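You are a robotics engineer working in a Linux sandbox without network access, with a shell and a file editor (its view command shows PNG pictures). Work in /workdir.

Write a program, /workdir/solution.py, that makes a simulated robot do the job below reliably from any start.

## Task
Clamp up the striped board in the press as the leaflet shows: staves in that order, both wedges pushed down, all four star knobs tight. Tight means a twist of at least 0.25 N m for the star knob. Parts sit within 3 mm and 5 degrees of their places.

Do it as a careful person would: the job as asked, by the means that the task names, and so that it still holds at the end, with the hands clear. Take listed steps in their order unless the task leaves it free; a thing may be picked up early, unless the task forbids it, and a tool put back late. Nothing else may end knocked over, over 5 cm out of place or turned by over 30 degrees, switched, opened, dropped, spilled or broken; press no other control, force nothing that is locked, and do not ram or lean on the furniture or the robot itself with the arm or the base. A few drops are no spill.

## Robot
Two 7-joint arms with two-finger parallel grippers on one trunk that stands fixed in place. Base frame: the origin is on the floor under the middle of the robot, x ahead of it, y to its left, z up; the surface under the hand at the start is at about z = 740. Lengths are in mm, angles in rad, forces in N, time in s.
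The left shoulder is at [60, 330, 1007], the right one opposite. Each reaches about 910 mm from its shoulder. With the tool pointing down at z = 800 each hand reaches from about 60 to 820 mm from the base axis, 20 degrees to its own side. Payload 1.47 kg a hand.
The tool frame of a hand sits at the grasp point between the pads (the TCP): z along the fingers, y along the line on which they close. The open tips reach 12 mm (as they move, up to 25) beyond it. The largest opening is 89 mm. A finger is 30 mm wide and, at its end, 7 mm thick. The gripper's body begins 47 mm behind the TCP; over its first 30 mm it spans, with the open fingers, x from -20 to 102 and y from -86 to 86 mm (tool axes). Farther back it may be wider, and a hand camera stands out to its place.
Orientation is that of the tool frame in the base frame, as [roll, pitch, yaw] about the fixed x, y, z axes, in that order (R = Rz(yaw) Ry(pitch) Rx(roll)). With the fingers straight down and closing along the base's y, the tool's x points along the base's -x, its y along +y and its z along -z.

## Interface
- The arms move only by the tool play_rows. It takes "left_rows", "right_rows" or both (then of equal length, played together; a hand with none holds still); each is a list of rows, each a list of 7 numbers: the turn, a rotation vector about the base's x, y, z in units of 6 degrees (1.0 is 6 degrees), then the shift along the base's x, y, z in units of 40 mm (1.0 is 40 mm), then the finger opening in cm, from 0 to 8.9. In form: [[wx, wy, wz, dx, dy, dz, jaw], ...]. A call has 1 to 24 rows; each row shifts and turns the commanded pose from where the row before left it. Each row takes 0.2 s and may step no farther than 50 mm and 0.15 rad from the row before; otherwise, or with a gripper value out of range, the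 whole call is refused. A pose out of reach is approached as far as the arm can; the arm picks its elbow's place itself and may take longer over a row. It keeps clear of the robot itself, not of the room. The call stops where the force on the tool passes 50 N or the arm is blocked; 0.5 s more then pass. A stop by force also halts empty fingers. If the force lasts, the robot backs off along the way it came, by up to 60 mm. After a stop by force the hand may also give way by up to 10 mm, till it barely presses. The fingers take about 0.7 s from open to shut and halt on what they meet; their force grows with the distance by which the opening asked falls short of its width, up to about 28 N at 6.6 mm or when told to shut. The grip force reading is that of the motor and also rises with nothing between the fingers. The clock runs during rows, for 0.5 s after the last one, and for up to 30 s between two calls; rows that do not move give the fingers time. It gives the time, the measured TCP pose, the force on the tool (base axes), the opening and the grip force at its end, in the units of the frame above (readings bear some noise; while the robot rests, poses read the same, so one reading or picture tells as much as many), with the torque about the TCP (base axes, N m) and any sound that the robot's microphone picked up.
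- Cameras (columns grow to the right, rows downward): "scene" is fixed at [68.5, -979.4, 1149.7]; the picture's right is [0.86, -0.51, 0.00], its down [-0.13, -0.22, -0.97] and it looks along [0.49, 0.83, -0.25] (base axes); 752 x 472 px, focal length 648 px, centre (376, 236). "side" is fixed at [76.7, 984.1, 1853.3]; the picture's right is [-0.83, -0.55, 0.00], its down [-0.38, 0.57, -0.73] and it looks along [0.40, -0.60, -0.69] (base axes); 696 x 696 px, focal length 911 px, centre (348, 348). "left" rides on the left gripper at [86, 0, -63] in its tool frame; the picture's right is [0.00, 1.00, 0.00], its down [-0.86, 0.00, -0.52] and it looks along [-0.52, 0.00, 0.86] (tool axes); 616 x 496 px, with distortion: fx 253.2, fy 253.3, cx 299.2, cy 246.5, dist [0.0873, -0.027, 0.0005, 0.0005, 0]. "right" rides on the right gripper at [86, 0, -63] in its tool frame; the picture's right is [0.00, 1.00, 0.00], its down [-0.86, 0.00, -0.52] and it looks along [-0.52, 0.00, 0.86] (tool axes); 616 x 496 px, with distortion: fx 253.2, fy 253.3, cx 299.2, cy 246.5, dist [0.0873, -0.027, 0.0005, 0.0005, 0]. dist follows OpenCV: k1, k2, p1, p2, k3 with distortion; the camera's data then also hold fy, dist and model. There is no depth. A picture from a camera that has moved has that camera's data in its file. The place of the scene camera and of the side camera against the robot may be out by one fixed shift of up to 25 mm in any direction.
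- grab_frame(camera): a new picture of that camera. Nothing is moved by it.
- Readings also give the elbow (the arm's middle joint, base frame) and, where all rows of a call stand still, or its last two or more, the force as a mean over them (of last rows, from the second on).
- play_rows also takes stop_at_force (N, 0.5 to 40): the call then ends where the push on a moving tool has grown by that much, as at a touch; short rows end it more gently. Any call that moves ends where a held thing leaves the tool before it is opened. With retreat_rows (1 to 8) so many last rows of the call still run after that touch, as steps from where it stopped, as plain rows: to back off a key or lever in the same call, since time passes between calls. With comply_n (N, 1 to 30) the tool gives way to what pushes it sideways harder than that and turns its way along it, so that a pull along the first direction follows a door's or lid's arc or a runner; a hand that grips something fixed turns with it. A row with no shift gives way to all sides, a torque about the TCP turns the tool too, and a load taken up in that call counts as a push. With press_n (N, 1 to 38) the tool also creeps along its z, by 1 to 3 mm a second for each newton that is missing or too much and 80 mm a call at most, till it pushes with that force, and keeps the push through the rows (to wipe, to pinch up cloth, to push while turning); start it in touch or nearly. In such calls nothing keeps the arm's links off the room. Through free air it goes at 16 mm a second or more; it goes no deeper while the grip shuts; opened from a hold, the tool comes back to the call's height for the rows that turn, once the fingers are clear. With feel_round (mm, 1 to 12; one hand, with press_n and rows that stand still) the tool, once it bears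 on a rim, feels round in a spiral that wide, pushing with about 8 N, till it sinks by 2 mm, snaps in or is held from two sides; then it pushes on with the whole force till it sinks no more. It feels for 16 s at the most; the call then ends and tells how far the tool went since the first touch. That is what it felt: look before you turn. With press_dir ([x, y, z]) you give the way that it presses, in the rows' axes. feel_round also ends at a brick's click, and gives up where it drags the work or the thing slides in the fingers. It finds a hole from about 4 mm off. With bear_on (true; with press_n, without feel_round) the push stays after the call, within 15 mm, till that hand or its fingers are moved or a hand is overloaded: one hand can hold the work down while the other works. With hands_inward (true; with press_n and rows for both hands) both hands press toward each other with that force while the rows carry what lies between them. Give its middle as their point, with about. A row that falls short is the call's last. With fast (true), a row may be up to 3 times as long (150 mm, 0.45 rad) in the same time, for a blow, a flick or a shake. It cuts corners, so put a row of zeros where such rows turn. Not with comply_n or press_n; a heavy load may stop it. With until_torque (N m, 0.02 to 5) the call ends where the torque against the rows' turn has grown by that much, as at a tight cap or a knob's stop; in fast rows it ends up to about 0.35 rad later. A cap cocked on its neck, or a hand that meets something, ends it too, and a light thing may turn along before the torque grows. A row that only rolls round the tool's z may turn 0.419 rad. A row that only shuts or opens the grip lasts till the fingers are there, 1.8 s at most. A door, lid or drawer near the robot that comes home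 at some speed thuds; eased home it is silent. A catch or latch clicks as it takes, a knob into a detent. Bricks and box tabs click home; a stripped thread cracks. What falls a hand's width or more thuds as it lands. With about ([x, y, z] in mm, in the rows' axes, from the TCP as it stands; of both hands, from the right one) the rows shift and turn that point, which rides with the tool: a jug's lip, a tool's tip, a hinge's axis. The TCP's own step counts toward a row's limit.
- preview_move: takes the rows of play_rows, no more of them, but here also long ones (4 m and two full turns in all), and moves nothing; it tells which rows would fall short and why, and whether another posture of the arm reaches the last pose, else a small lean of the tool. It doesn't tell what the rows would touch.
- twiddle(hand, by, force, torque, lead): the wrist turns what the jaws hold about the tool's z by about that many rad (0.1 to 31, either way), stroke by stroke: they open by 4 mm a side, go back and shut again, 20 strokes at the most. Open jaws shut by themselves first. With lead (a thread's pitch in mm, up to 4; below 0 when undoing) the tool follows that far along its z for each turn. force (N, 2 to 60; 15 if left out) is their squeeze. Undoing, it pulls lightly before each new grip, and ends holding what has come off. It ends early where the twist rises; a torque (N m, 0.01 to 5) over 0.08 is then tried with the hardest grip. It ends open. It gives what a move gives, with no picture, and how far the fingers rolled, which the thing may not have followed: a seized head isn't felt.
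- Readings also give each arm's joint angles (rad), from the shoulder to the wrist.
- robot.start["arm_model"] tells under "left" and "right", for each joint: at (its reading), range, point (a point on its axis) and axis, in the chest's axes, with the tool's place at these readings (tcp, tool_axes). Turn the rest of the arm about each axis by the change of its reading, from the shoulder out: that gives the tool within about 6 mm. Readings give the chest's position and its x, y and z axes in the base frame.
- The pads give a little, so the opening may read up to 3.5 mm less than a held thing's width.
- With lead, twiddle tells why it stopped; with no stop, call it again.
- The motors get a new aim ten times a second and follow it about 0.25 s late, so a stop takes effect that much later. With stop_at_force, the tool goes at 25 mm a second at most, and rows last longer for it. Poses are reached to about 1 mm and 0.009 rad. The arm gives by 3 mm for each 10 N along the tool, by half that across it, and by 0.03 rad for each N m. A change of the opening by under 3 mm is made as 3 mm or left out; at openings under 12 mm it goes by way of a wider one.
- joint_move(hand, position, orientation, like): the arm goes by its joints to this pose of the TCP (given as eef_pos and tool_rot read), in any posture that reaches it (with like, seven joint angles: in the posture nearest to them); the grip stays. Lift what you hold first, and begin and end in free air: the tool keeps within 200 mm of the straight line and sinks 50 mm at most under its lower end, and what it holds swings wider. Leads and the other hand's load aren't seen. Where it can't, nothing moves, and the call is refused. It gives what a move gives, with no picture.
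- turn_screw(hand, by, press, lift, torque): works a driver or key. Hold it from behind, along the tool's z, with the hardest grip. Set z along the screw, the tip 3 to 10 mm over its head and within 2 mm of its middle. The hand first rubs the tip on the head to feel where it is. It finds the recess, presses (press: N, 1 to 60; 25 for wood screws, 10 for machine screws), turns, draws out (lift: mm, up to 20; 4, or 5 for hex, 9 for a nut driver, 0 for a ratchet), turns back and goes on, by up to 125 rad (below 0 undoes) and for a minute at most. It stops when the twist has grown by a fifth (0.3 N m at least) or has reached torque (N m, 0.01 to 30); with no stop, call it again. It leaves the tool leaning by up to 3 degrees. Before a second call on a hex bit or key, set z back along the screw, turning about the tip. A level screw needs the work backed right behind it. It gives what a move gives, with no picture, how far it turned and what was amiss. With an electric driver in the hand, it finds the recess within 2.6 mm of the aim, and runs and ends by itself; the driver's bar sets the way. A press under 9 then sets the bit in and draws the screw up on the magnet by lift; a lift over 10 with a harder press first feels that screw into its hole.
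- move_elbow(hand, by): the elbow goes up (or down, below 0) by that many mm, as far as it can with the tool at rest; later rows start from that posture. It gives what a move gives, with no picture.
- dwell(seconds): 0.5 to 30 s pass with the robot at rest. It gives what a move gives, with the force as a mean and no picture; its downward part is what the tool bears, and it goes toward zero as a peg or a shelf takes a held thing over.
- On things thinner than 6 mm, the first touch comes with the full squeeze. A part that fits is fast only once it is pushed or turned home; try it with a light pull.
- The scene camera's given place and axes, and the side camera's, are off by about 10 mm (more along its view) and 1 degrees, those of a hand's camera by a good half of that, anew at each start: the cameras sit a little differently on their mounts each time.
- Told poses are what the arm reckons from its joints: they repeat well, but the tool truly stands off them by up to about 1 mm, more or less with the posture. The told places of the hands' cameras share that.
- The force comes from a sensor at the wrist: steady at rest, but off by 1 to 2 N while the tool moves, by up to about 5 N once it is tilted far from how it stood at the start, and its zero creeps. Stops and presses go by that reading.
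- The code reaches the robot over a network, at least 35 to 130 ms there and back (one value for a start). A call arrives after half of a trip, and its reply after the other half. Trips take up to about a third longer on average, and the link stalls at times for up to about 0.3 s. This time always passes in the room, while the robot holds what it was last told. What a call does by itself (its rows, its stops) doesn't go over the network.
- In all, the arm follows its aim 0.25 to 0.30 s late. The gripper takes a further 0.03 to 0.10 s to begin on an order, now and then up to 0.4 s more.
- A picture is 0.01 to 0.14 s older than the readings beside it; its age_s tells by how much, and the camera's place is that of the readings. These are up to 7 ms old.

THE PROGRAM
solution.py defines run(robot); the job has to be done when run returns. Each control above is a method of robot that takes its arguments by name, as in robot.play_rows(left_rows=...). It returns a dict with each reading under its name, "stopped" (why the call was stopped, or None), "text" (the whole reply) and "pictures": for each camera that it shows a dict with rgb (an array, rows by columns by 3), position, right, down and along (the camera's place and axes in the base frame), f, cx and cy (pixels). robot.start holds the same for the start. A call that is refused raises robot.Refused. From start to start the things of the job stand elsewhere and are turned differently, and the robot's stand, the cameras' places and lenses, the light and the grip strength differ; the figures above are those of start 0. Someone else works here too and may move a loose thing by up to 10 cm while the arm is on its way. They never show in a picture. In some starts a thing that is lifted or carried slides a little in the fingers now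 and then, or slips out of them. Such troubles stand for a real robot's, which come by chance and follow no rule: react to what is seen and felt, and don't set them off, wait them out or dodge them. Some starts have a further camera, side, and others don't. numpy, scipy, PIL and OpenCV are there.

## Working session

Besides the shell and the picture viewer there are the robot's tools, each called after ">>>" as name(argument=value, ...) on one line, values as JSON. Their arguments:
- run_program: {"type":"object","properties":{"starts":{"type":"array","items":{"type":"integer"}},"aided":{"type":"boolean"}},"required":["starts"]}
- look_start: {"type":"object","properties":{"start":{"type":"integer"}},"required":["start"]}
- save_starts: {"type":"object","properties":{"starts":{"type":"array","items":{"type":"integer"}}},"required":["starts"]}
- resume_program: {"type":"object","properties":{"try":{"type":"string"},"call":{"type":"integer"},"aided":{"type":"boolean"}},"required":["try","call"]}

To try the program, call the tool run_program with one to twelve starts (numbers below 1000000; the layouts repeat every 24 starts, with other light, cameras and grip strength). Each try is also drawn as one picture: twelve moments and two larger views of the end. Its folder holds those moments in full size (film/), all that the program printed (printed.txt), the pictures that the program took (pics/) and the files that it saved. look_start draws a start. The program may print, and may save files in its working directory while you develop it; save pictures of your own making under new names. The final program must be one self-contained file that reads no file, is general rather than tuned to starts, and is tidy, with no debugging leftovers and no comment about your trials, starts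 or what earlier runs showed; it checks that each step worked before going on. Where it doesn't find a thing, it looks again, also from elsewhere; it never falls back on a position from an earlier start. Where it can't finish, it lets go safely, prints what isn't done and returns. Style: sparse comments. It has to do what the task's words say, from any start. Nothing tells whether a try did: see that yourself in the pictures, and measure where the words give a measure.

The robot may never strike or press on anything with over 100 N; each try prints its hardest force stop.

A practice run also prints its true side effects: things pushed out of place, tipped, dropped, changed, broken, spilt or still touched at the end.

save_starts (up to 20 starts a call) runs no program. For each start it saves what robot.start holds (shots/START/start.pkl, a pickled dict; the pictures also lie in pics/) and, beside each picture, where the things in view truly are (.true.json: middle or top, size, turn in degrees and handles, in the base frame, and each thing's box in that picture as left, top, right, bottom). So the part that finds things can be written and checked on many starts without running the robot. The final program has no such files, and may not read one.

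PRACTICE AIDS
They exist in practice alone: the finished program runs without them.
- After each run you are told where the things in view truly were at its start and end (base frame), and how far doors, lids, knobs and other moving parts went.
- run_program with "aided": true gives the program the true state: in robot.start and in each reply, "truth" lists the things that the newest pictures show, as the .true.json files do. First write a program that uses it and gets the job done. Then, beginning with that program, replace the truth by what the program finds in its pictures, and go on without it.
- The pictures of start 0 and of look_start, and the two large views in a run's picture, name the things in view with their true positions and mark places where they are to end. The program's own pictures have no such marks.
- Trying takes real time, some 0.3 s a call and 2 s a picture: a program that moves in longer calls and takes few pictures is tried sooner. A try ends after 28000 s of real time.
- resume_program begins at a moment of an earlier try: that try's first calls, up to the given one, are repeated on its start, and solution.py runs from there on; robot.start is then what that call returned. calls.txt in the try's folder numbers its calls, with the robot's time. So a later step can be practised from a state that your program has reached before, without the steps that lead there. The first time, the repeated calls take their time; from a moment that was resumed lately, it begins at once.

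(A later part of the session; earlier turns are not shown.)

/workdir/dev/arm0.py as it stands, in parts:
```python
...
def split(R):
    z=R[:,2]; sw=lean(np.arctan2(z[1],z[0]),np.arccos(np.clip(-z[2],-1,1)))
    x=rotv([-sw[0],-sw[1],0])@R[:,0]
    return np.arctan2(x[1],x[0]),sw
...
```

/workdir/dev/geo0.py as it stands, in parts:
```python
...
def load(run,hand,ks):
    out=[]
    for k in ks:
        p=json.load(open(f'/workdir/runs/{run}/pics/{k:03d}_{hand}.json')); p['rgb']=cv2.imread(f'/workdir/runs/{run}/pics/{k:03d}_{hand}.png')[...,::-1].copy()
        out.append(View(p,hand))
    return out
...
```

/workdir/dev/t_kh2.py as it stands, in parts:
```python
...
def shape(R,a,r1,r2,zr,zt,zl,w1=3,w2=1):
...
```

View /workdir/runs/034_start326/film.png

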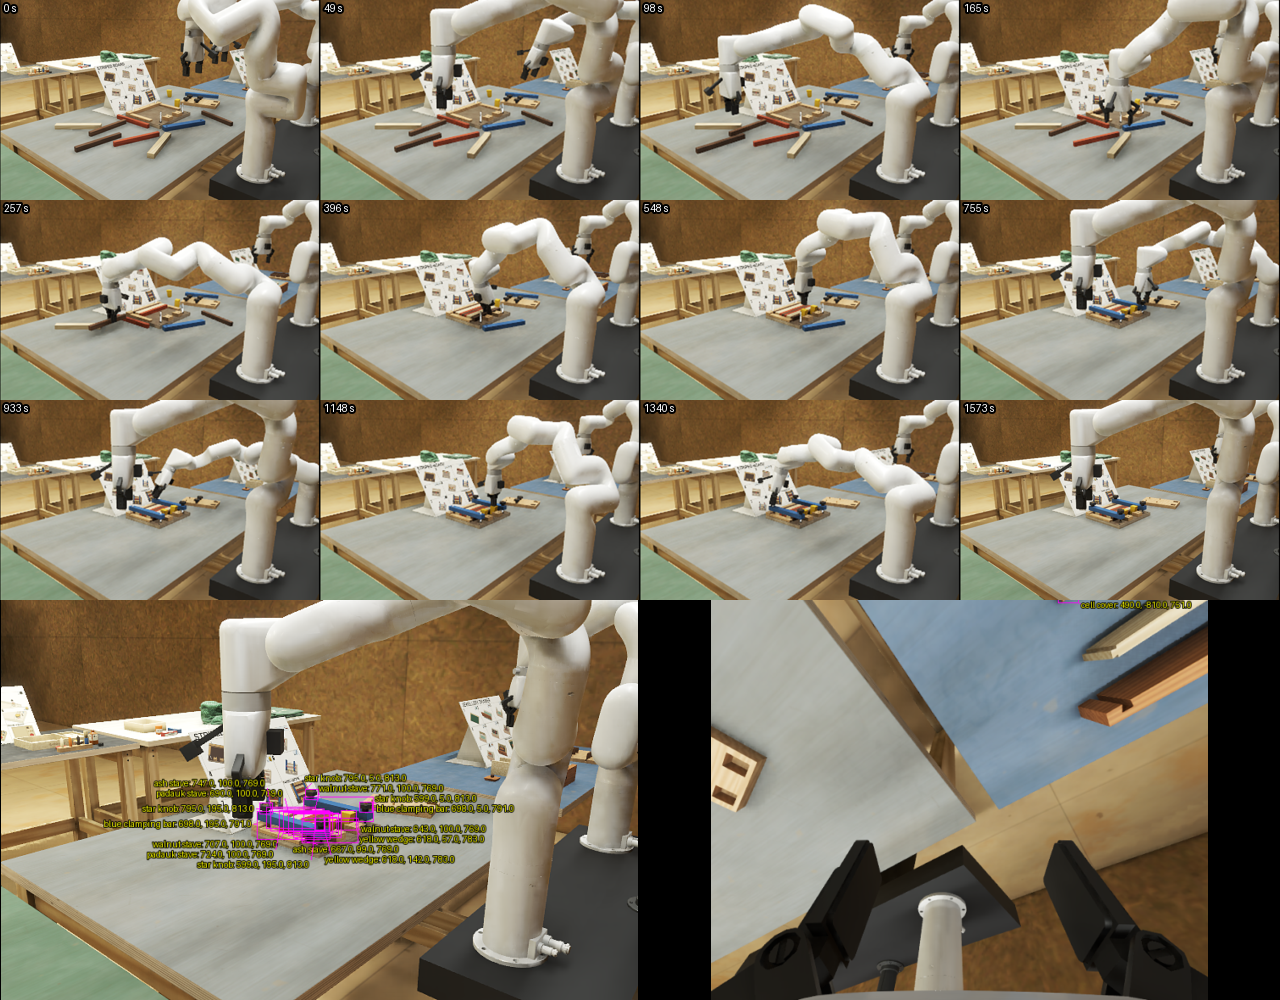

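```bash
cd /workdir; ls runs/034_start326/pics | head -12; ls runs/031_start316/pics | head -12;  ls runs/031_start323/pics | head -12; ls runs/034_start326/film | head -20
```

```text
000_left.json
000_left.png
000_right.json
000_right.png
000_scene.json
000_scene.png
000_side.json
000_side.png
006_left.json
006_left.png
010_left.json
010_left.png
000_left.json
000_left.png
000_right.json
000_right.png
000_scene.json
000_scene.png
000_side.json
000_side.png
006_left.json
006_left.png
010_left.json
010_left.png
000_left.json
000_left.png
000_right.json
000_right.png
000_scene.json
000_scene.png
000_side.json
000_side.png
005_left.json
005_left.png
010_left.json
010_left.png
00_0s.png
01_49s.png
02_98s.png
03_165s.png
04_257s.png
05_396s.png
06_548s.png
07_755s.png
08_933s.png
09_1148s.png
10_1340s.png
11_1573s.png
```

```bash
cd /workdir; python - <<'EOF'
import cv2,glob,numpy as np
out=[]
for r in ('031_start316','031_start323'):
    fs=sorted(f for f in glob.glob(f'runs/{r}/pics/*_left.png'))
    for f in (fs[2],fs[3]):
        im=cv2.imread(f)[0:220,100:540]; out.append(cv2.resize(im,None,fx=1.5,fy=1.5,interpolation=cv2.INTER_CUBIC))
cv2.imwrite('tmp/a.png',np.vstack([np.hstack(out[:2]),np.hstack(out[2:])]))
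EOF
```

```text
(no output)
```

View /workdir/tmp/a.png

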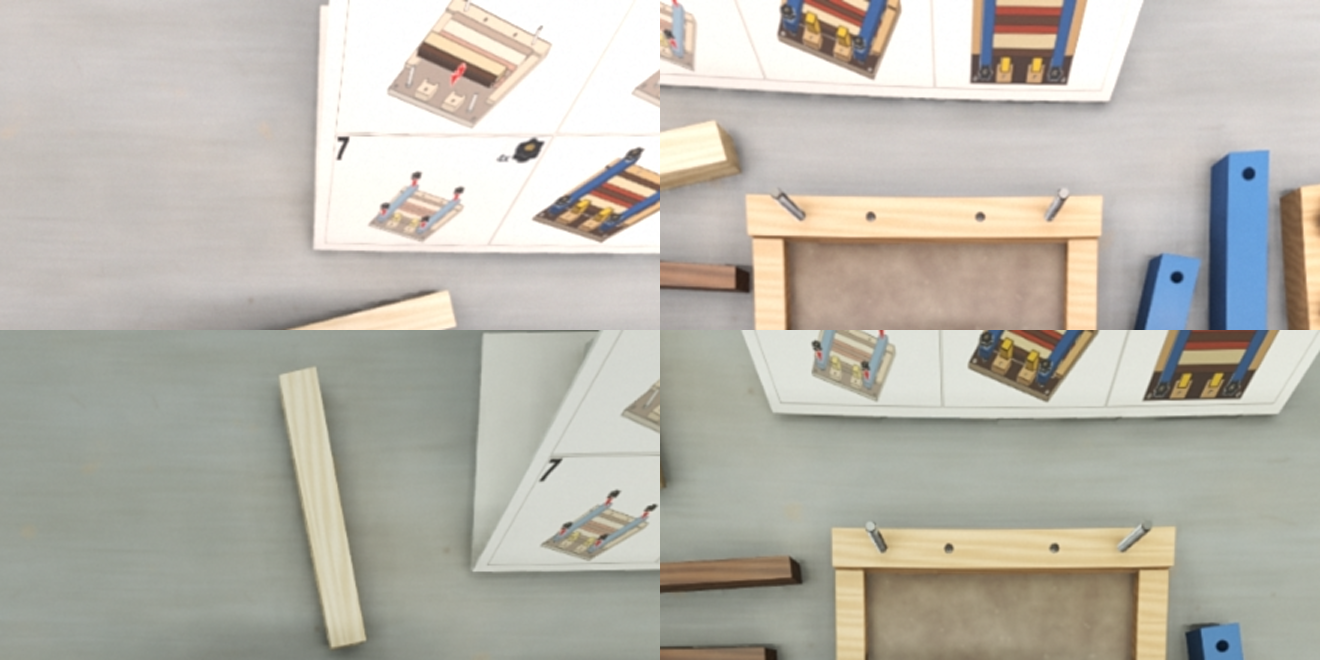

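```bash
cd /workdir; cmp solution.py tmp/solution_v5.py && echo same; grep -n "#" solution.py | cut -c1-170; grep -n -E "open\(|note\(|truth|pickle|imwrite|import " solution.py | head -20
```

```text
same
17:ORDER = ("walnut", "ash", "padauk", "walnut", "padauk", "ash", "walnut")  # from the fence, as on the leaflet
19:# Places in the press frame: origin on the table under the middle of the fence's face, x towards the fence.
24:THREAD_TOP, THREAD_SEAT, PITCH = 80.3, 72.7, 1.25  # heights of a knob's middle
26:SNUG, TIGHT = 0.22, 0.45  # N m
27:AROUND = [(0, 0)] + [(r * np.cos(a + turn), r * np.sin(a + turn))  # offsets at which a hole is tried on a stud
31:# ---------------------------------------------------------------- geometry
240:        self.twins = twins  # turns that map it onto itself
241:        self.sure = sure  # the least merit of a fit that is believed
243:        self.rests = [self.on_table(np.eye(3)), self.on_table(rotv((0, pi / 2, 0)))]  # upright, and a quarter turn from it
288:# ---------------------------------------------------------------- pictures
290:CAMERA = flat(86, 0, -63, pi / 2) @ turned(-rad(31.05), 0, 0)  # in the tool frame
379:            v = np.where(v > 0, v / np.clip((np.log(261) - grey[2]) / 0.25, 0.4, 1), v)  # little is brighter than a glaring table
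386:COLOURS = {  # from log red/green, log blue/green, log brightness and glare
615:        from_tool, slack = inv(eye.mount @ nudge(x[6:])), x[12:].reshape(-1, 3)  # the tool stands a little off its reading
681:            # On a dark ground a knob has no dark outline, and only its edges tell.
749:    things, least = [], 0.4 if kind.name == "walnut" else 0.1  # the press's base is brown too
846:# ---------------------------------------------------------------- arms
869:    STRETCH, TWIST = 640, rad(138)  # limits: wrist from the shoulder, yaw from the arm's bearing
1001:# ---------------------------------------------------------------- planning
1244:# ---------------------------------------------------------------- the job
1251:        self.lost = []  # things that are no longer where they were last known
1254:        self.packed = 0.0  # width of the staves that lie against the fence
1272:    # ------------------------------------------------------------ moving
1332:    # ------------------------------------------------------------ looking
1352:            self.arms.reverse()  # the other camera may see it better
1445:    # ------------------------------------------------------------ choosing
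1502:    # ------------------------------------------------------------ handling
1529:        if self.held:  # an attempt went wrong, so the hold is not to be trusted
1687:    # ------------------------------------------------------------ steps
1777:        # Between the slots there is room to feel for the last stave with the wedge's foot.
1917:        if twist < torque or knob.at[2] - TABLE > THREAD_SEAT + 1.5:  # else it took the torque where its thread ends
1934:            # One knob alone would lever the bar up, so both come down before either is tightened.
1942:            yield "push the wedges down again", partial(self.press_wedges, 1)  # clamping works them up a little
5:from contextlib import suppress
6:from functools import partial
7:from itertools import product
9:import cv2
10:import numpy as np
11:from numpy import pi, radians as rad
12:from numpy.linalg import inv, norm
13:from scipy.spatial import ConvexHull
14:from scipy.spatial.transform import Rotation
```

>>> run_program(starts=[336,337,338,339,340,341,342,343,344,345,346,347])

```text
start 336: the program ran to its end; ended at 2267 s after 1386 calls; force stops 0; side effects: none; picture: runs/035_start336/film.png
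truly, at the start (base frame, mm): walnut stave middle [709.0, 430.0, 751.0], turned -97.0 degrees; ash stave middle [863.0, 462.0, 751.0], turned 91.0 degrees; padauk stave middle [546.0, 384.0, 751.0], turned -95.0 degrees; walnut stave middle [659.0, 419.0, 751.0], turned -89.0 degrees; padauk stave middle [400.0, 230.0, 751.0], turned 128.0 degrees; ash stave middle [607.0, 395.0, 751.0], turned 92.0 degrees; walnut stave middle [641.0, -76.0, 751.0], turned 7.0 degrees; yellow wedge middle [738.0, -370.0, 765.0], turned 172.0 degrees; blue clamping bar middle [393.0, -9.0, 751.0], turned 59.0 degrees; yellow wedge middle [676.0, -412.0, 765.0], turned 103.0 degrees; blue clamping bar middle [379.0, -221.0, 751.0], turned 5.0 degrees; star knob middle [677.0, -230.0, 771.0], turned -93.0 degrees; star knob middle [673.0, -300.0, 771.0], turned -93.0 degrees; star knob middle [747.0, -233.0, 771.0], turned -93.0 degrees; star knob middle [743.0, -303.0, 771.0], turned -93.0 degrees; knob holder middle [663.0, -264.0, 755.0], turned -93.0 degrees
truly, at the end (base frame, mm): walnut stave middle [721.0, 100.0, 769.0], turned -90.0 degrees; ash stave middle [617.0, 100.0, 769.0], turned 90.0 degrees; padauk stave middle [674.0, 100.0, 769.0], turned -90.0 degrees; walnut stave middle [657.0, 100.0, 769.0], turned -90.0 degrees; padauk stave middle [640.0, 100.0, 769.0], turned 90.0 degrees; ash stave middle [697.0, 100.0, 769.0], turned 90.0 degrees; walnut stave middle [593.0, 100.0, 769.0], turned -90.0 degrees; yellow wedge middle [568.0, 59.0, 783.0], turned -90.0 degrees; blue clamping bar middle [648.0, 5.0, 791.0], turned -90.0 degrees; yellow wedge middle [568.0, 143.0, 783.0], turned -90.0 degrees; blue clamping bar middle [648.0, 194.0, 791.0], turned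 90.0 degrees; star knob middle [745.0, 5.0, 813.0], turned -99.0 degrees; star knob middle [745.0, 195.0, 813.0], turned 173.0 degrees; star knob middle [549.0, 195.0, 813.0], turned 136.0 degrees; star knob middle [549.0, 5.0, 813.0], turned 83.0 degrees; cell cover middle [440.0, -810.0, 751.0], turned -90.0 degrees
lay stave 2 (ash): the stave came down on something
lay stave 5 (padauk): the padauk slipped out
lay stave 5 (padauk): the padauk slipped out
lay stave 7 (walnut): the walnut cannot be set in its place as it is held
put on a back knob: the knob is not on its stud
put on a front knob: the knob slipped out
put on a front knob: the fingers did not close on the knob
put on a front knob: the fingers did not close on the knob
put on a front knob: the knob slipped out
put on a front knob: it found no way there; nothing moved
The board is clamped up.

start 337: the program ran to its end; ended at 2218 s after 1185 calls; force stops 0; side effects: none; picture: runs/035_start337/film.png
truly, at the start (base frame, mm): walnut stave middle [717.0, 355.0, 751.0], turned -100.0 degrees; ash stave middle [800.0, 278.0, 751.0], turned -78.0 degrees; padauk stave middle [551.0, 350.0, 751.0], turned -90.0 degrees; walnut stave middle [648.0, 358.0, 751.0], turned -89.0 degrees; padauk stave middle [393.0, 165.0, 751.0], turned 57.0 degrees; ash stave middle [600.0, 416.0, 751.0], turned -86.0 degrees; walnut stave middle [439.0, -277.0, 751.0], turned 77.0 degrees; yellow wedge middle [802.0, -434.0, 765.0], turned -130.0 degrees; blue clamping bar middle [703.0, -159.0, 751.0], turned 131.0 degrees; yellow wedge middle [914.0, -245.0, 765.0], turned 151.0 degrees; blue clamping bar middle [383.0, -24.0, 751.0], turned 66.0 degrees; star knob middle [641.0, -327.0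, 771.0], turned -80.0 degrees; star knob middle [653.0, -396.0, 771.0], turned -80.0 degrees; star knob middle [710.0, -315.0, 771.0], turned -80.0 degrees; star knob middle [722.0, -384.0, 771.0], turned -80.0 degrees; knob holder middle [635.0, -364.0, 755.0], turned -80.0 degrees
truly, at the end (base frame, mm): walnut stave middle [721.0, 50.0, 769.0], turned 90.0 degrees; ash stave middle [617.0, 51.0, 769.0], turned -90.0 degrees; padauk stave middle [674.0, 51.0, 769.0], turned -90.0 degrees; walnut stave middle [657.0, 50.0, 769.0], turned -90.0 degrees; padauk stave middle [640.0, 50.0, 769.0], turned -90.0 degrees; ash stave middle [697.0, 50.0, 769.0], turned 90.0 degrees; walnut stave middle [593.0, 51.0, 769.0], turned 90.0 degrees; yellow wedge middle [568.0, 8.0, 783.0], turned -90.0 degrees; blue clamping bar middle [648.0, -45.0, 791.0], turned 90.0 degrees; yellow wedge middle [568.0, 92.0, 783.0], turned -90.0 degrees; blue clamping bar middle [648.0, 144.0, 791.0], turned 90.0 degrees; star knob middle [549.0, 145.0, 813.0], turned 80.0 degrees; star knob middle [745.0, 145.0, 813.0], turned -91.0 degrees; star knob middle [745.0, -45.0, 813.0], turned -53.0 degrees; star knob middle [549.0, -45.0, 813.0], turned -14.0 degrees; cell cover middle [440.0, -860.0, 751.0], turned -90.0 degrees
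lay stave 2 (ash): the fingers met something on their way down
put on a back knob: the knob slipped out
put on a front knob: the knob slipped out
put on a front knob: the fingers did not close on the knob
put on a back knob: no knob was found
put on a back knob: no knob was found
put on a back knob: no knob was found
put on a back knob: no knob was found
The board is clamped up.

start 338: the program ran to its end; ended at 1418 s after 862 calls; force stops 0; side effects: none; picture: runs/035_start338/film.png
truly, at the start (base frame, mm): walnut stave middle [333.0, 236.0, 751.0], turned 100.0 degrees; ash stave middle [753.0, 361.0, 751.0], turned -69.0 degrees; padauk stave middle [557.0, 409.0, 751.0], turned 94.0 degrees; walnut stave middle [658.0, 323.0, 751.0], turned -89.0 degrees; padauk stave middle [516.0, 320.0, 751.0], turned -91.0 degrees; ash stave middle [604.0, 350.0, 751.0], turned -90.0 degrees; walnut stave middle [399.0, -179.0, 751.0], turned -175.0 degrees; yellow wedge middle [555.0, -179.0, 765.0], turned -146.0 degrees; blue clamping bar middle [374.0, -35.0, 751.0], turned 135.0 degrees; yellow wedge middle [665.0, -443.0, 765.0], turned -152.0 degrees; blue clamping bar middle [716.0, -176.0, 751.0], turned -90.0 degrees; star knob middle [671.0, -293.0, 771.0], turned -93.0 degrees; star knob middle [668.0, -363.0, 771.0], turned -93.0 degrees; star knob middle [741.0, -296.0, 771.0], turned -93.0 degrees; star knob middle [738.0, -366.0, 771.0], turned -93.0 degrees; knob holder middle [657.0, -328.0, 755.0], turned -93.0 degrees
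truly, at the end (base frame, mm): walnut stave middle [593.0, 50.0, 769.0], turned 90.0 degrees; ash stave middle [697.0, 50.0, 769.0], turned -90.0 degrees; padauk stave middle [640.0, 49.0, 769.0], turned 90.0 degrees; walnut stave middle [721.0, 49.0, 769.0], turned 90.0 degrees; padauk stave middle [674.0, 50.0, 769.0], turned -90.0 degrees; ash stave middle [617.0, 50.0, 769.0], turned -90.0 degrees; walnut stave middle [657.0, 49.0, 769.0], turned -90.0 degrees; yellow wedge middle [568.0, 93.0, 783.0], turned -90.0 degrees; blue clamping bar middle [648.0, 145.0, 791.0], turned -90.0 degrees; yellow wedge middle [568.0, 9.0, 783.0], turned -90.0 degrees; blue clamping bar middle [648.0, -44.0, 791.0], turned -90.0 degrees; star knob middle [549.0, 145.0, 813.0], turned 36.0 degrees; star knob middle [745.0, 145.0, 813.0], turned 146.0 degrees; star knob middle [549.0, -45.0, 813.0], turned -40.0 degrees; star knob middle [745.0, -45.0, 813.0], turned -102.0 degrees; cell cover middle [440.0, -860.0, 751.0], turned -90.0 degrees
The board is clamped up.

start 339: the program ran to its end; ended at 1590 s after 977 calls; force stops 0; side effects: none; picture: runs/035_start339/film.png
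truly, at the start (base frame, mm): walnut stave middle [725.0, 481.0, 751.0], turned -103.0 degrees; ash stave middle [886.0, 529.0, 751.0], turned 80.0 degrees; padauk stave middle [382.0, 416.0, 751.0], turned -44.0 degrees; walnut stave middle [644.0, 415.0, 751.0], turned 102.0 degrees; padauk stave middle [493.0, 486.0, 751.0], turned -89.0 degrees; ash stave middle [562.0, 511.0, 751.0], turned 99.0 degrees; walnut stave middle [376.0, -11.0, 751.0], turned -89.0 degrees; yellow wedge middle [862.0, -166.0, 765.0], turned 38.0 degrees; blue clamping bar middle [671.0, -35.0, 751.0], turned -94.0 degrees; yellow wedge middle [868.0, -259.0, 765.0], turned 7.0 degrees; blue clamping bar middle [645.0, -89.0, 751.0], turned -90.0 degrees; star knob middle [690.0, -190.0, 771.0], turned -90.0 degrees; star knob middle [690.0, -260.0, 771.0], turned -90.0 degrees; star knob middle [760.0, -190.0, 771.0], turned -90.0 degrees; star knob middle [760.0, -260.0, 771.0], turned -90.0 degrees; cell cover middle [440.0, -760.0, 751.0], turned -90.0 degrees
truly, at the end (base frame, mm): walnut stave middle [721.0, 149.0, 769.0], turned -90.0 degrees; ash stave middle [617.0, 149.0, 769.0], turned -90.0 degrees; padauk stave middle [640.0, 149.0, 769.0], turned -90.0 degrees; walnut stave middle [657.0, 150.0, 769.0], turned 90.0 degrees; padauk stave middle [674.0, 150.0, 769.0], turned -90.0 degrees; ash stave middle [697.0, 150.0, 769.0], turned 90.0 degrees; walnut stave middle [593.0, 150.0, 769.0], turned -90.0 degrees; yellow wedge middle [568.0, 191.0, 783.0], turned -90.0 degrees; blue clamping bar middle [648.0, 244.0, 791.0], turned -90.0 degrees; yellow wedge middle [568.0, 107.0, 783.0], turned -90.0 degrees; blue clamping bar middle [647.0, 55.0, 791.0], turned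 -90.0 degrees; star knob middle [549.0, 245.0, 813.0], turned 164.0 degrees; star knob middle [745.0, 245.0, 813.0], turned 122.0 degrees; star knob middle [745.0, 55.0, 813.0], turned -121.0 degrees; star knob middle [549.0, 55.0, 813.0], turned -3.0 degrees; cell cover middle [440.0, -760.0, 751.0], turned -90.0 degrees
The board is clamped up.

start 340: the program ran to its end; ended at 1412 s after 880 calls; force stops 0; side effects: none; picture: runs/035_start340/film.png
truly, at the start (base frame, mm): walnut stave middle [706.0, 413.0, 751.0], turned -92.0 degrees; ash stave middle [780.0, 416.0, 751.0], turned 104.0 degrees; padauk stave middle [597.0, 479.0, 751.0], turned -91.0 degrees; walnut stave middle [636.0, 452.0, 751.0], turned -89.0 degrees; padauk stave middle [473.0, 456.0, 751.0], turned -79.0 degrees; ash stave middle [361.0, 194.0, 751.0], turned 115.0 degrees; walnut stave middle [389.0, -226.0, 751.0], turned 96.0 degrees; yellow wedge middle [842.0, -263.0, 765.0], turned 44.0 degrees; blue clamping bar middle [604.0, -31.0, 751.0], turned -101.0 degrees; yellow wedge middle [557.0, -348.0, 765.0], turned 10.0 degrees; blue clamping bar middle [681.0, -103.0, 751.0], turned -89.0 degrees; star knob middle [671.0, -176.0, 771.0], turned -84.0 degrees; star knob middle [678.0, -246.0, 771.0], turned -84.0 degrees; star knob middle [741.0, -169.0, 771.0], turned -84.0 degrees; star knob middle [748.0, -239.0, 771.0], turned -84.0 degrees; cell cover middle [440.0, -760.0, 751.0], turned -90.0 degrees
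truly, at the end (base frame, mm): walnut stave middle [721.0, 149.0, 769.0], turned -90.0 degrees; ash stave middle [617.0, 150.0, 769.0], turned -90.0 degrees; padauk stave middle [640.0, 150.0, 769.0], turned -90.0 degrees; walnut stave middle [657.0, 150.0, 769.0], turned 90.0 degrees; padauk stave middle [674.0, 148.0, 769.0], turned -90.0 degrees; ash stave middle [697.0, 149.0, 769.0], turned -90.0 degrees; walnut stave middle [593.0, 151.0, 769.0], turned 90.0 degrees; yellow wedge middle [568.0, 191.0, 783.0], turned -90.0 degrees; blue clamping bar middle [647.0, 55.0, 791.0], turned -90.0 degrees; yellow wedge middle [568.0, 108.0, 783.0], turned -90.0 degrees; blue clamping bar middle [647.0, 245.0, 791.0], turned -90.0 degrees; star knob middle [549.0, 245.0, 813.0], turned 65.0 degrees; star knob middle [745.0, 245.0, 813.0], turned -19.0 degrees; star knob middle [745.0, 55.0, 813.0], turned -135.0 degrees; star knob middle [549.0, 55.0, 813.0], turned 79.0 degrees; cell cover middle [440.0, -760.0, 751.0], turned -90.0 degrees
lay stave 2 (ash): the fingers did not close on the ash
The board is clamped up.

start 341: the program ran to its end; ended at 1351 s after 828 calls; force stops 0; side effects: none; picture: runs/035_start341/film.png
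truly, at the start (base frame, mm): walnut stave middle [707.0, 458.0, 751.0], turned -83.0 degrees; ash stave middle [793.0, 372.0, 751.0], turned 98.0 degrees; padauk stave middle [373.0, 317.0, 751.0], turned 11.0 degrees; walnut stave middle [628.0, 442.0, 751.0], turned -85.0 degrees; padauk stave middle [423.0, 523.0, 751.0], turned 157.0 degrees; ash stave middle [573.0, 438.0, 751.0], turned -93.0 degrees; walnut stave middle [352.0, -155.0, 751.0], turned 167.0 degrees; yellow wedge middle [552.0, -122.0, 765.0], turned -93.0 degrees; blue clamping bar middle [425.0, 117.0, 751.0], turned -13.0 degrees; yellow wedge middle [481.0, -42.0, 765.0], turned -148.0 degrees; blue clamping bar middle [684.0, -346.0, 751.0], turned -99.0 degrees; star knob middle [754.0, -179.0, 771.0], turned -99.0 degrees; star knob middle [743.0, -248.0, 771.0], turned -99.0 degrees; star knob middle [823.0, -190.0, 771.0], turned -99.0 degrees; star knob middle [812.0, -260.0, 771.0], turned -99.0 degrees; cell cover middle [440.0, -760.0, 751.0], turned -90.0 degrees
truly, at the end (base frame, mm): walnut stave middle [721.0, 150.0, 769.0], turned -90.0 degrees; ash stave middle [617.0, 150.0, 769.0], turned -90.0 degrees; padauk stave middle [640.0, 150.0, 769.0], turned 90.0 degrees; walnut stave middle [657.0, 148.0, 769.0], turned -90.0 degrees; padauk stave middle [674.0, 149.0, 769.0], turned 90.0 degrees; ash stave middle [697.0, 150.0, 769.0], turned -90.0 degrees; walnut stave middle [593.0, 150.0, 769.0], turned 90.0 degrees; yellow wedge middle [568.0, 108.0, 783.0], turned -90.0 degrees; blue clamping bar middle [648.0, 245.0, 791.0], turned 90.0 degrees; yellow wedge middle [568.0, 191.0, 783.0], turned -90.0 degrees; blue clamping bar middle [647.0, 56.0, 791.0],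 turned -90.0 degrees; star knob middle [745.0, 245.0, 813.0], turned -164.0 degrees; star knob middle [549.0, 55.0, 813.0], turned 110.0 degrees; star knob middle [745.0, 55.0, 813.0], turned -93.0 degrees; star knob middle [549.0, 245.0, 813.0], turned -60.0 degrees; cell cover middle [440.0, -760.0, 751.0], turned -90.0 degrees
The board is clamped up.

start 342: the program ran to its end; ended at 1551 s after 925 calls; force stops 0; side effects: none; picture: runs/035_start342/film.png
truly, at the start (base frame, mm): walnut stave middle [720.0, 389.0, 751.0], turned -75.0 degrees; ash stave middle [809.0, 313.0, 751.0], turned -95.0 degrees; padauk stave middle [534.0, 381.0, 751.0], turned -100.0 degrees; walnut stave middle [658.0, 350.0, 751.0], turned -90.0 degrees; padauk stave middle [374.0, 154.0, 751.0], turned -150.0 degrees; ash stave middle [612.0, 367.0, 751.0], turned -91.0 degrees; walnut stave middle [446.0, -200.0, 751.0], turned 158.0 degrees; yellow wedge middle [841.0, -238.0, 765.0], turned 56.0 degrees; blue clamping bar middle [690.0, -168.0, 751.0], turned -105.0 degrees; yellow wedge middle [404.0, -331.0, 765.0], turned 16.0 degrees; blue clamping bar middle [357.0, 44.0, 751.0], turned -87.0 degrees; star knob middle [739.0, -328.0, 771.0], turned -83.0 degrees; star knob middle [747.0, -397.0, 771.0], turned -83.0 degrees; star knob middle [809.0, -319.0, 771.0], turned -83.0 degrees; star knob middle [817.0, -389.0, 771.0], turned -83.0 degrees; walnut panel middle [550.0, 991.0, 749.0], turned -90.0 degrees
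truly, at the end (base frame, mm): walnut stave middle [721.0, 50.0, 769.0], turned 90.0 degrees; ash stave middle [617.0, 50.0, 769.0], turned -90.0 degrees; padauk stave middle [674.0, 49.0, 769.0], turned -90.0 degrees; walnut stave middle [657.0, 50.0, 769.0], turned -90.0 degrees; padauk stave middle [640.0, 51.0, 769.0], turned 90.0 degrees; ash stave middle [697.0, 50.0, 769.0], turned 90.0 degrees; walnut stave middle [593.0, 50.0, 769.0], turned 90.0 degrees; yellow wedge middle [568.0, 93.0, 783.0], turned -90.0 degrees; blue clamping bar middle [648.0, -45.0, 791.0], turned -90.0 degrees; yellow wedge middle [568.0, 8.0, 783.0], turned -90.0 degrees; blue clamping bar middle [648.0, 145.0, 791.0], turned -90.0 degrees; star knob middle [549.0, 145.0, 813.0], turned 38.0 degrees; star knob middle [549.0, -45.0, 813.0], turned 4.0 degrees; star knob middle [745.0, 145.0, 813.0], turned -37.0 degrees; star knob middle [745.0, -45.0, 813.0], turned -79.0 degrees; cell cover middle [440.0, -860.0, 751.0], turned -90.0 degrees
lay stave 2 (ash): the fingers met something on their way down
lay a bar: the bar slipped out
The board is clamped up.

start 343: the program ran to its end; ended at 1418 s after 887 calls; force stops 0; side effects: none; picture: runs/035_start343/film.png
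truly, at the start (base frame, mm): walnut stave middle [759.0, 337.0, 751.0], turned -89.0 degrees; ash stave middle [857.0, 372.0, 751.0], turned -76.0 degrees; padauk stave middle [558.0, 336.0, 751.0], turned -88.0 degrees; walnut stave middle [716.0, 334.0, 751.0], turned -90.0 degrees; padauk stave middle [412.0, 280.0, 751.0], turned -68.0 degrees; ash stave middle [608.0, 338.0, 751.0], turned -92.0 degrees; walnut stave middle [373.0, 42.0, 751.0], turned -107.0 degrees; yellow wedge middle [520.0, -255.0, 765.0], turned -5.0 degrees; blue clamping bar middle [691.0, -143.0, 751.0], turned -84.0 degrees; yellow wedge middle [547.0, -432.0, 765.0], turned 71.0 degrees; blue clamping bar middle [425.0, -231.0, 751.0], turned 165.0 degrees; star knob middle [685.0, -222.0, 771.0], turned -87.0 degrees; star knob middle [689.0, -292.0, 771.0], turned -87.0 degrees; star knob middle [755.0, -218.0, 771.0], turned -87.0 degrees; star knob middle [759.0, -288.0, 771.0], turned -87.0 degrees; cell cover middle [440.0, -860.0, 751.0], turned -90.0 degrees
truly, at the end (base frame, mm): walnut stave middle [657.0, 48.0, 769.0], turned -90.0 degrees; ash stave middle [617.0, 50.0, 769.0], turned -90.0 degrees; padauk stave middle [674.0, 50.0, 769.0], turned -90.0 degrees; walnut stave middle [721.0, 50.0, 769.0], turned 90.0 degrees; padauk stave middle [640.0, 51.0, 769.0], turned -90.0 degrees; ash stave middle [697.0, 49.0, 769.0], turned -90.0 degrees; walnut stave middle [593.0, 51.0, 769.0], turned -90.0 degrees; yellow wedge middle [568.0, 8.0, 783.0], turned -90.0 degrees; blue clamping bar middle [648.0, -44.0, 791.0], turned -90.0 degrees; yellow wedge middle [568.0, 92.0, 783.0], turned -90.0 degrees; blue clamping bar middle [647.0, 145.0, 791.0], turned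 -90.0 degrees; star knob middle [745.0, 145.0, 813.0], turned 85.0 degrees; star knob middle [549.0, 145.0, 813.0], turned -31.0 degrees; star knob middle [745.0, -45.0, 813.0], turned 171.0 degrees; star knob middle [549.0, -45.0, 813.0], turned 93.0 degrees; cell cover middle [440.0, -860.0, 751.0], turned -90.0 degrees
put on a back knob: the knob cannot be set in its place as it is held
The board is clamped up.

start 344: the program ran to its end; ended at 1414 s after 908 calls; force stops 0; side effects: none; picture: runs/035_start344/film.png
truly, at the start (base frame, mm): walnut stave middle [490.0, 368.0, 751.0], turned 98.0 degrees; ash stave middle [802.0, 445.0, 751.0], turned 62.0 degrees; padauk stave middle [553.0, 408.0, 751.0], turned -86.0 degrees; walnut stave middle [679.0, 383.0, 751.0], turned -78.0 degrees; padauk stave middle [369.0, 343.0, 751.0], turned -119.0 degrees; ash stave middle [610.0, 406.0, 751.0], turned -93.0 degrees; walnut stave middle [466.0, -234.0, 751.0], turned 21.0 degrees; yellow wedge middle [444.0, 44.0, 765.0], turned 45.0 degrees; blue clamping bar middle [693.0, -93.0, 751.0], turned -84.0 degrees; yellow wedge middle [626.0, -394.0, 765.0], turned -142.0 degrees; blue clamping bar middle [670.0, -154.0, 751.0], turned -90.0 degrees; star knob middle [762.0, -233.0, 771.0], turned -83.0 degrees; star knob middle [770.0, -303.0, 771.0], turned -83.0 degrees; star knob middle [832.0, -225.0, 771.0], turned -83.0 degrees; star knob middle [840.0, -295.0, 771.0], turned -83.0 degrees
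truly, at the end (base frame, mm): walnut stave middle [657.0, 100.0, 769.0], turned 90.0 degrees; ash stave middle [617.0, 101.0, 769.0], turned -90.0 degrees; padauk stave middle [674.0, 100.0, 769.0], turned 90.0 degrees; walnut stave middle [721.0, 99.0, 769.0], turned -90.0 degrees; padauk stave middle [640.0, 101.0, 769.0], turned -90.0 degrees; ash stave middle [697.0, 99.0, 769.0], turned -90.0 degrees; walnut stave middle [593.0, 99.0, 769.0], turned 90.0 degrees; yellow wedge middle [568.0, 143.0, 783.0], turned -90.0 degrees; blue clamping bar middle [647.0, 6.0, 791.0], turned -90.0 degrees; yellow wedge middle [568.0, 58.0, 783.0], turned -90.0 degrees; blue clamping bar middle [647.0, 195.0, 791.0], turned -90.0 degrees; star knob middle [549.0, 5.0, 813.0], turned 57.0 degrees; star knob middle [549.0, 195.0, 813.0], turned 4.0 degrees; star knob middle [745.0, 5.0, 813.0], turned -87.0 degrees; star knob middle [745.0, 195.0, 813.0], turned -168.0 degrees; cell cover middle [440.0, -810.0, 751.0], turned -90.0 degrees
lay stave 3 (padauk): the padauk slipped out
The board is clamped up.

start 345: the program ran to its end; ended at 1477 s after 918 calls; force stops 0; side effects: none; picture: runs/035_start345/film.png
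truly, at the start (base frame, mm): walnut stave middle [769.0, 321.0, 751.0], turned -108.0 degrees; ash stave middle [913.0, 337.0, 751.0], turned -48.0 degrees; padauk stave middle [390.0, 222.0, 751.0], turned 77.0 degrees; walnut stave middle [608.0, 341.0, 751.0], turned 97.0 degrees; padauk stave middle [505.0, 350.0, 751.0], turned -90.0 degrees; ash stave middle [463.0, 156.0, 751.0], turned -91.0 degrees; walnut stave middle [408.0, -229.0, 751.0], turned 152.0 degrees; yellow wedge middle [438.0, -88.0, 765.0], turned -83.0 degrees; blue clamping bar middle [635.0, -134.0, 751.0], turned -92.0 degrees; yellow wedge middle [679.0, -213.0, 765.0], turned 108.0 degrees; blue clamping bar middle [603.0, -490.0, 751.0], turned 53.0 degrees; star knob middle [690.0, -290.0, 771.0], turned -90.0 degrees; star knob middle [690.0, -360.0, 771.0], turned -90.0 degrees; star knob middle [760.0, -290.0, 771.0], turned -90.0 degrees; star knob middle [760.0, -360.0, 771.0], turned -90.0 degrees; knob holder middle [677.0, -325.0, 755.0], turned -90.0 degrees
truly, at the end (base frame, mm): walnut stave middle [657.0, 50.0, 769.0], turned 90.0 degrees; ash stave middle [617.0, 51.0, 769.0], turned -90.0 degrees; padauk stave middle [640.0, 50.0, 769.0], turned 90.0 degrees; walnut stave middle [721.0, 50.0, 769.0], turned -90.0 degrees; padauk stave middle [674.0, 49.0, 769.0], turned -90.0 degrees; ash stave middle [697.0, 49.0, 769.0], turned -90.0 degrees; walnut stave middle [593.0, 50.0, 769.0], turned 90.0 degrees; yellow wedge middle [568.0, 8.0, 783.0], turned -90.0 degrees; blue clamping bar middle [648.0, -45.0, 791.0], turned -90.0 degrees; yellow wedge middle [568.0, 93.0, 783.0], turned -90.0 degrees; blue clamping bar middle [648.0, 145.0, 791.0], turned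 90.0 degrees; star knob middle [549.0, 145.0, 813.0], turned 20.0 degrees; star knob middle [745.0, 145.0, 813.0], turned -87.0 degrees; star knob middle [549.0, -45.0, 813.0], turned 0.0 degrees; star knob middle [745.0, -45.0, 813.0], turned -173.0 degrees; cell cover middle [440.0, -860.0, 751.0], turned -90.0 degrees
lay stave 2 (ash): the stave came down on something
The board is clamped up.

start 346: the program ran to its end; ended at 1421 s after 898 calls; force stops 0; side effects: none; picture: runs/035_start346/film.png
truly, at the start (base frame, mm): walnut stave middle [710.0, 305.0, 751.0], turned -92.0 degrees; ash stave middle [754.0, 279.0, 751.0], turned -90.0 degrees; padauk stave middle [563.0, 423.0, 751.0], turned -122.0 degrees; walnut stave middle [900.0, 337.0, 751.0], turned 94.0 degrees; padauk stave middle [380.0, 139.0, 751.0], turned 91.0 degrees; ash stave middle [569.0, 189.0, 751.0], turned 21.0 degrees; walnut stave middle [379.0, -337.0, 751.0], turned -23.0 degrees; yellow wedge middle [892.0, -388.0, 765.0], turned -76.0 degrees; blue clamping bar middle [584.0, -174.0, 751.0], turned -102.0 degrees; yellow wedge middle [461.0, -96.0, 765.0], turned -62.0 degrees; blue clamping bar middle [676.0, -253.0, 751.0], turned -86.0 degrees; star knob middle [691.0, -326.0, 771.0], turned -90.0 degrees; star knob middle [690.0, -396.0, 771.0], turned -90.0 degrees; star knob middle [761.0, -327.0, 771.0], turned -90.0 degrees; star knob middle [760.0, -397.0, 771.0], turned -90.0 degrees; cell cover middle [440.0, -910.0, 751.0], turned -90.0 degrees
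truly, at the end (base frame, mm): walnut stave middle [657.0, 1.0, 769.0], turned 90.0 degrees; ash stave middle [617.0, 1.0, 769.0], turned 90.0 degrees; padauk stave middle [674.0, -1.0, 769.0], turned 90.0 degrees; walnut stave middle [593.0, 1.0, 769.0], turned 90.0 degrees; padauk stave middle [640.0, -1.0, 769.0], turned 90.0 degrees; ash stave middle [697.0, -2.0, 769.0], turned 90.0 degrees; walnut stave middle [721.0, 0.0, 769.0], turned -90.0 degrees; yellow wedge middle [568.0, 42.0, 783.0], turned -90.0 degrees; blue clamping bar middle [647.0, 96.0, 791.0], turned -90.0 degrees; yellow wedge middle [568.0, -43.0, 783.0], turned -90.0 degrees; blue clamping bar middle [648.0, -94.0, 791.0], turned -90.0 degrees; star knob middle [549.0, 95.0, 813.0], turned 76.0 degrees; star knob middle [745.0, 95.0, 813.0], turned 157.0 degrees; star knob middle [549.0, -95.0, 813.0], turned 37.0 degrees; star knob middle [745.0, -95.0, 813.0], turned -115.0 degrees; cell cover middle [440.0, -910.0, 751.0], turned -90.0 degrees
set a wedge: the hand fell short
The board is clamped up.

start 347: the program ran to its end; ended at 1430 s after 902 calls; force stops 0; side effects: none; picture: runs/035_start347/film.png
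truly, at the start (base frame, mm): walnut stave middle [724.0, 383.0, 751.0], turned 95.0 degrees; ash stave middle [908.0, 421.0, 751.0], turned 12.0 degrees; padauk stave middle [403.0, 416.0, 751.0], turned -71.0 degrees; walnut stave middle [654.0, 406.0, 751.0], turned -88.0 degrees; padauk stave middle [491.0, 503.0, 751.0], turned 93.0 degrees; ash stave middle [582.0, 435.0, 751.0], turned -101.0 degrees; walnut stave middle [364.0, -240.0, 751.0], turned -63.0 degrees; yellow wedge middle [701.0, -406.0, 765.0], turned 33.0 degrees; blue clamping bar middle [389.0, 42.0, 751.0], turned -125.0 degrees; yellow wedge middle [461.0, -265.0, 765.0], turned 145.0 degrees; blue clamping bar middle [572.0, -98.0, 751.0], turned -81.0 degrees; star knob middle [700.0, -245.0, 771.0], turned -91.0 degrees; star knob middle [699.0, -315.0, 771.0], turned -91.0 degrees; star knob middle [770.0, -246.0, 771.0], turned -91.0 degrees; star knob middle [769.0, -316.0, 771.0], turned -91.0 degrees; cell cover middle [440.0, -810.0, 751.0], turned -90.0 degrees
truly, at the end (base frame, mm): walnut stave middle [721.0, 99.0, 769.0], turned 90.0 degrees; ash stave middle [617.0, 99.0, 769.0], turned 90.0 degrees; padauk stave middle [640.0, 101.0, 769.0], turned -90.0 degrees; walnut stave middle [657.0, 100.0, 769.0], turned -90.0 degrees; padauk stave middle [674.0, 100.0, 769.0], turned 90.0 degrees; ash stave middle [697.0, 100.0, 769.0], turned -90.0 degrees; walnut stave middle [593.0, 100.0, 769.0], turned -90.0 degrees; yellow wedge middle [568.0, 58.0, 783.0], turned -90.0 degrees; blue clamping bar middle [648.0, 194.0, 791.0], turned -90.0 degrees; yellow wedge middle [568.0, 142.0, 783.0], turned -90.0 degrees; blue clamping bar middle [647.0, 6.0, 791.0], turned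 -90.0 degrees; star knob middle [549.0, 195.0, 813.0], turned -61.0 degrees; star knob middle [745.0, 195.0, 813.0], turned -16.0 degrees; star knob middle [745.0, 5.0, 813.0], turned -60.0 degrees; star knob middle [549.0, 5.0, 813.0], turned -5.0 degrees; cell cover middle [440.0, -810.0, 751.0], turned -90.0 degrees
lay stave 3 (padauk): the fingers did not close on the padauk
The board is clamped up.
```

```bash
cd /workdir; head -5 runs/035_start337/calls.txt | cut -c1-200; grep -n -i -E "left the tool|thud" runs/035_start337/calls.txt | cut -c1-200; ls runs/035_start337/pics/*.png | wc -l; python - <<'EOF'
import json,glob,numpy as np
fs=sorted(glob.glob('runs/035_start337/pics/*.json'),key=lambda f:int(f.split('/')[-1].split('_')[0]))
for f in fs[-112:]:
    d=json.load(open(f)); print(f.split('/')[-1][:-5],np.round(d['position']).astype(int),end=' | ')
EOF
```

```text
1 5.5 s play_rows
2 7.1 s play_rows
3 7.9 s play_rows
4 8.2 s grab_frame
5 11.1 s play_rows
162
384_right [516  63 952] | 393_right [654  92 908] | 409_right [654 -18 971] | 441_right [784 -86 928] | 453_right [758 -44 921] | 462_right [758 -44 931] | 468_left [483 -70 931] | 478_left [758 145 923] | 484_left [758 144 930] | 490_right [ 737 -298  948] | 500_right [484  12 922] | 509_right [483  14 945] | 551_right [ 554 -132  941] | 555_right [ 722 -255  966] | 565_right [ 692 -252  993] | 568_right [ 738 -314  994] | 571_right [ 695 -377  993] | 574_right [ 739 -388  966] | 583_right [809 -22 940] | 593_right [810 -21 964] | 742_right [ 697 -321  947] | 755_right [ 430 -214  993] | 758_right [ 484 -270  993] | 762_right [ 449 -338  993] | 767_right [201 -24 913] | 778_right [283 -35 993] | 781_right [358 -50 993] | 785_right [ 369 -128  993] | 789_right [ 727 -326  948] | 800_right [475 188 922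] | 807_right [473 189 945] | 851_right [574  64 943] | 854_right [ 467 -349 1072] | 858_right [ 764 -330 1087] | 861_right [ 510   -1 1079] | 865_left [ 466  420 1073] | 868_left [ 763  439 1087] | 871_left [ 634  130 1088] | 874_left [394 -68 993] | 878_left [ 366 -140  993] | 881_left [ 289 -138  993] | 884_left [554  61 993] | 887_left [618 102 993] | 890_left [602 178 992] | 895_right [ 729 -295  992] | 898_right [ 771 -359  993] | 902_right [ 725 -419  993] | 905_right [ 468 -349 1073] | 910_right [ 764 -330 1087] | 913_right [ 511   -1 1079] | 917_left [ 466  421 1073] | 921_left [ 763  439 1088] | 924_left [ 634  130 1088] | 927_left [395 -69 994] | 930_left [ 366 -140  994] | 933_left [ 289 -137  994] | 937_left [554  61 994] | 940_left [619 102 994] | 943_left [601 177 994] | 946_left [608 176 994] | 949_left [626 102 994] | 952_left [562  60 994] | 955_left [ 467  420 1074] | 958_left [ 763  440 1088] | 961_left [ 634  131 1088] | 965_right [ 468 -350 1073] | 969_right [ 764 -329 1087] | 972_right [ 511    0 1078] | 976_right [ 391 -166  994] | 979_right [389 -89 993] | 982_right [317 -65 993] | 986_right [733 -17 993] | 989_right [796 -61 993] | 993_right [ 777 -136  992] | 996_right [259 117 993] | 999_right [211 177 992] | 1002_right [138 153 993] | 1006_right [ 467 -349 1072] | 1010_right [ 764 -331 1087] | 1013_right [ 510   -1 1079] | 1017_left [ 468  420 1074] | 1021_left [ 763  440 1088] | 1024_left [ 633  130 1088] | 1027_left [394 -67 994] | 1030_left [ 366 -139  994] | 1033_left [ 289 -136  995] | 1037_left [554  62 994] | 1040_left [618 103 994] | 1043_left [602 178 994] | 1046_left [598 176 994] | 1049_left [615 102 994] | 1052_left [550  60 994] | 1055_left [ 468  419 1074] | 1058_left [ 764  440 1088] | 1061_left [ 635  130 1089] | 1065_right [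 468 -350 1074] | 1068_right [ 765 -330 1088] | 1071_right [ 511    0 1079] | 1075_right [ 392 -167  993] | 1078_right [391 -91 993] | 1081_right [318 -65 993] | 1086_left [550  67 995] | 1089_left [614 107 994] | 1092_left [598 182 994] | 1095_left [602 176 994] | 1098_left [619 100 994] | 1101_left [554  60 994] | 1105_right [ 462 -168  906] | 1115_right [420  56 934] | 1128_left [460 -33 942] | 1138_left [809 180 935] | 1144_left [811 181 959] | 
```

```bash
cd /workdir; cat > dev/mont.py <<'EOF'
import sys,glob,cv2,numpy as np
run=sys.argv[1]; k=int(sys.argv[2]); out=[]
for n in sys.argv[3:]:
    f=[f for f in glob.glob(f'/workdir/runs/{run}/pics/{int(n):03d}_*.png') if 'left' in f or 'right' in f][0]; im=cv2.imread(f); cv2.putText(im,f.split('/')[-1][:-4],(5,20),0,.7,(0,0,255),2); out.append(im)
out+=[out[0]*0]*(-len(out)%k)
m=np.vstack([np.hstack(out[i:i+k]) for i in range(0,len(out),k)]); s=min(1,1500/m.shape[1]); cv2.imwrite('/workdir/tmp/a.png',cv2.resize(m,None,fx=s,fy=s,interpolation=cv2.INTER_AREA))
EOF
python dev/mont.py 035_start337 3 755 758 762 767 778 781 785 874 1105
```

```text
(no output)
```

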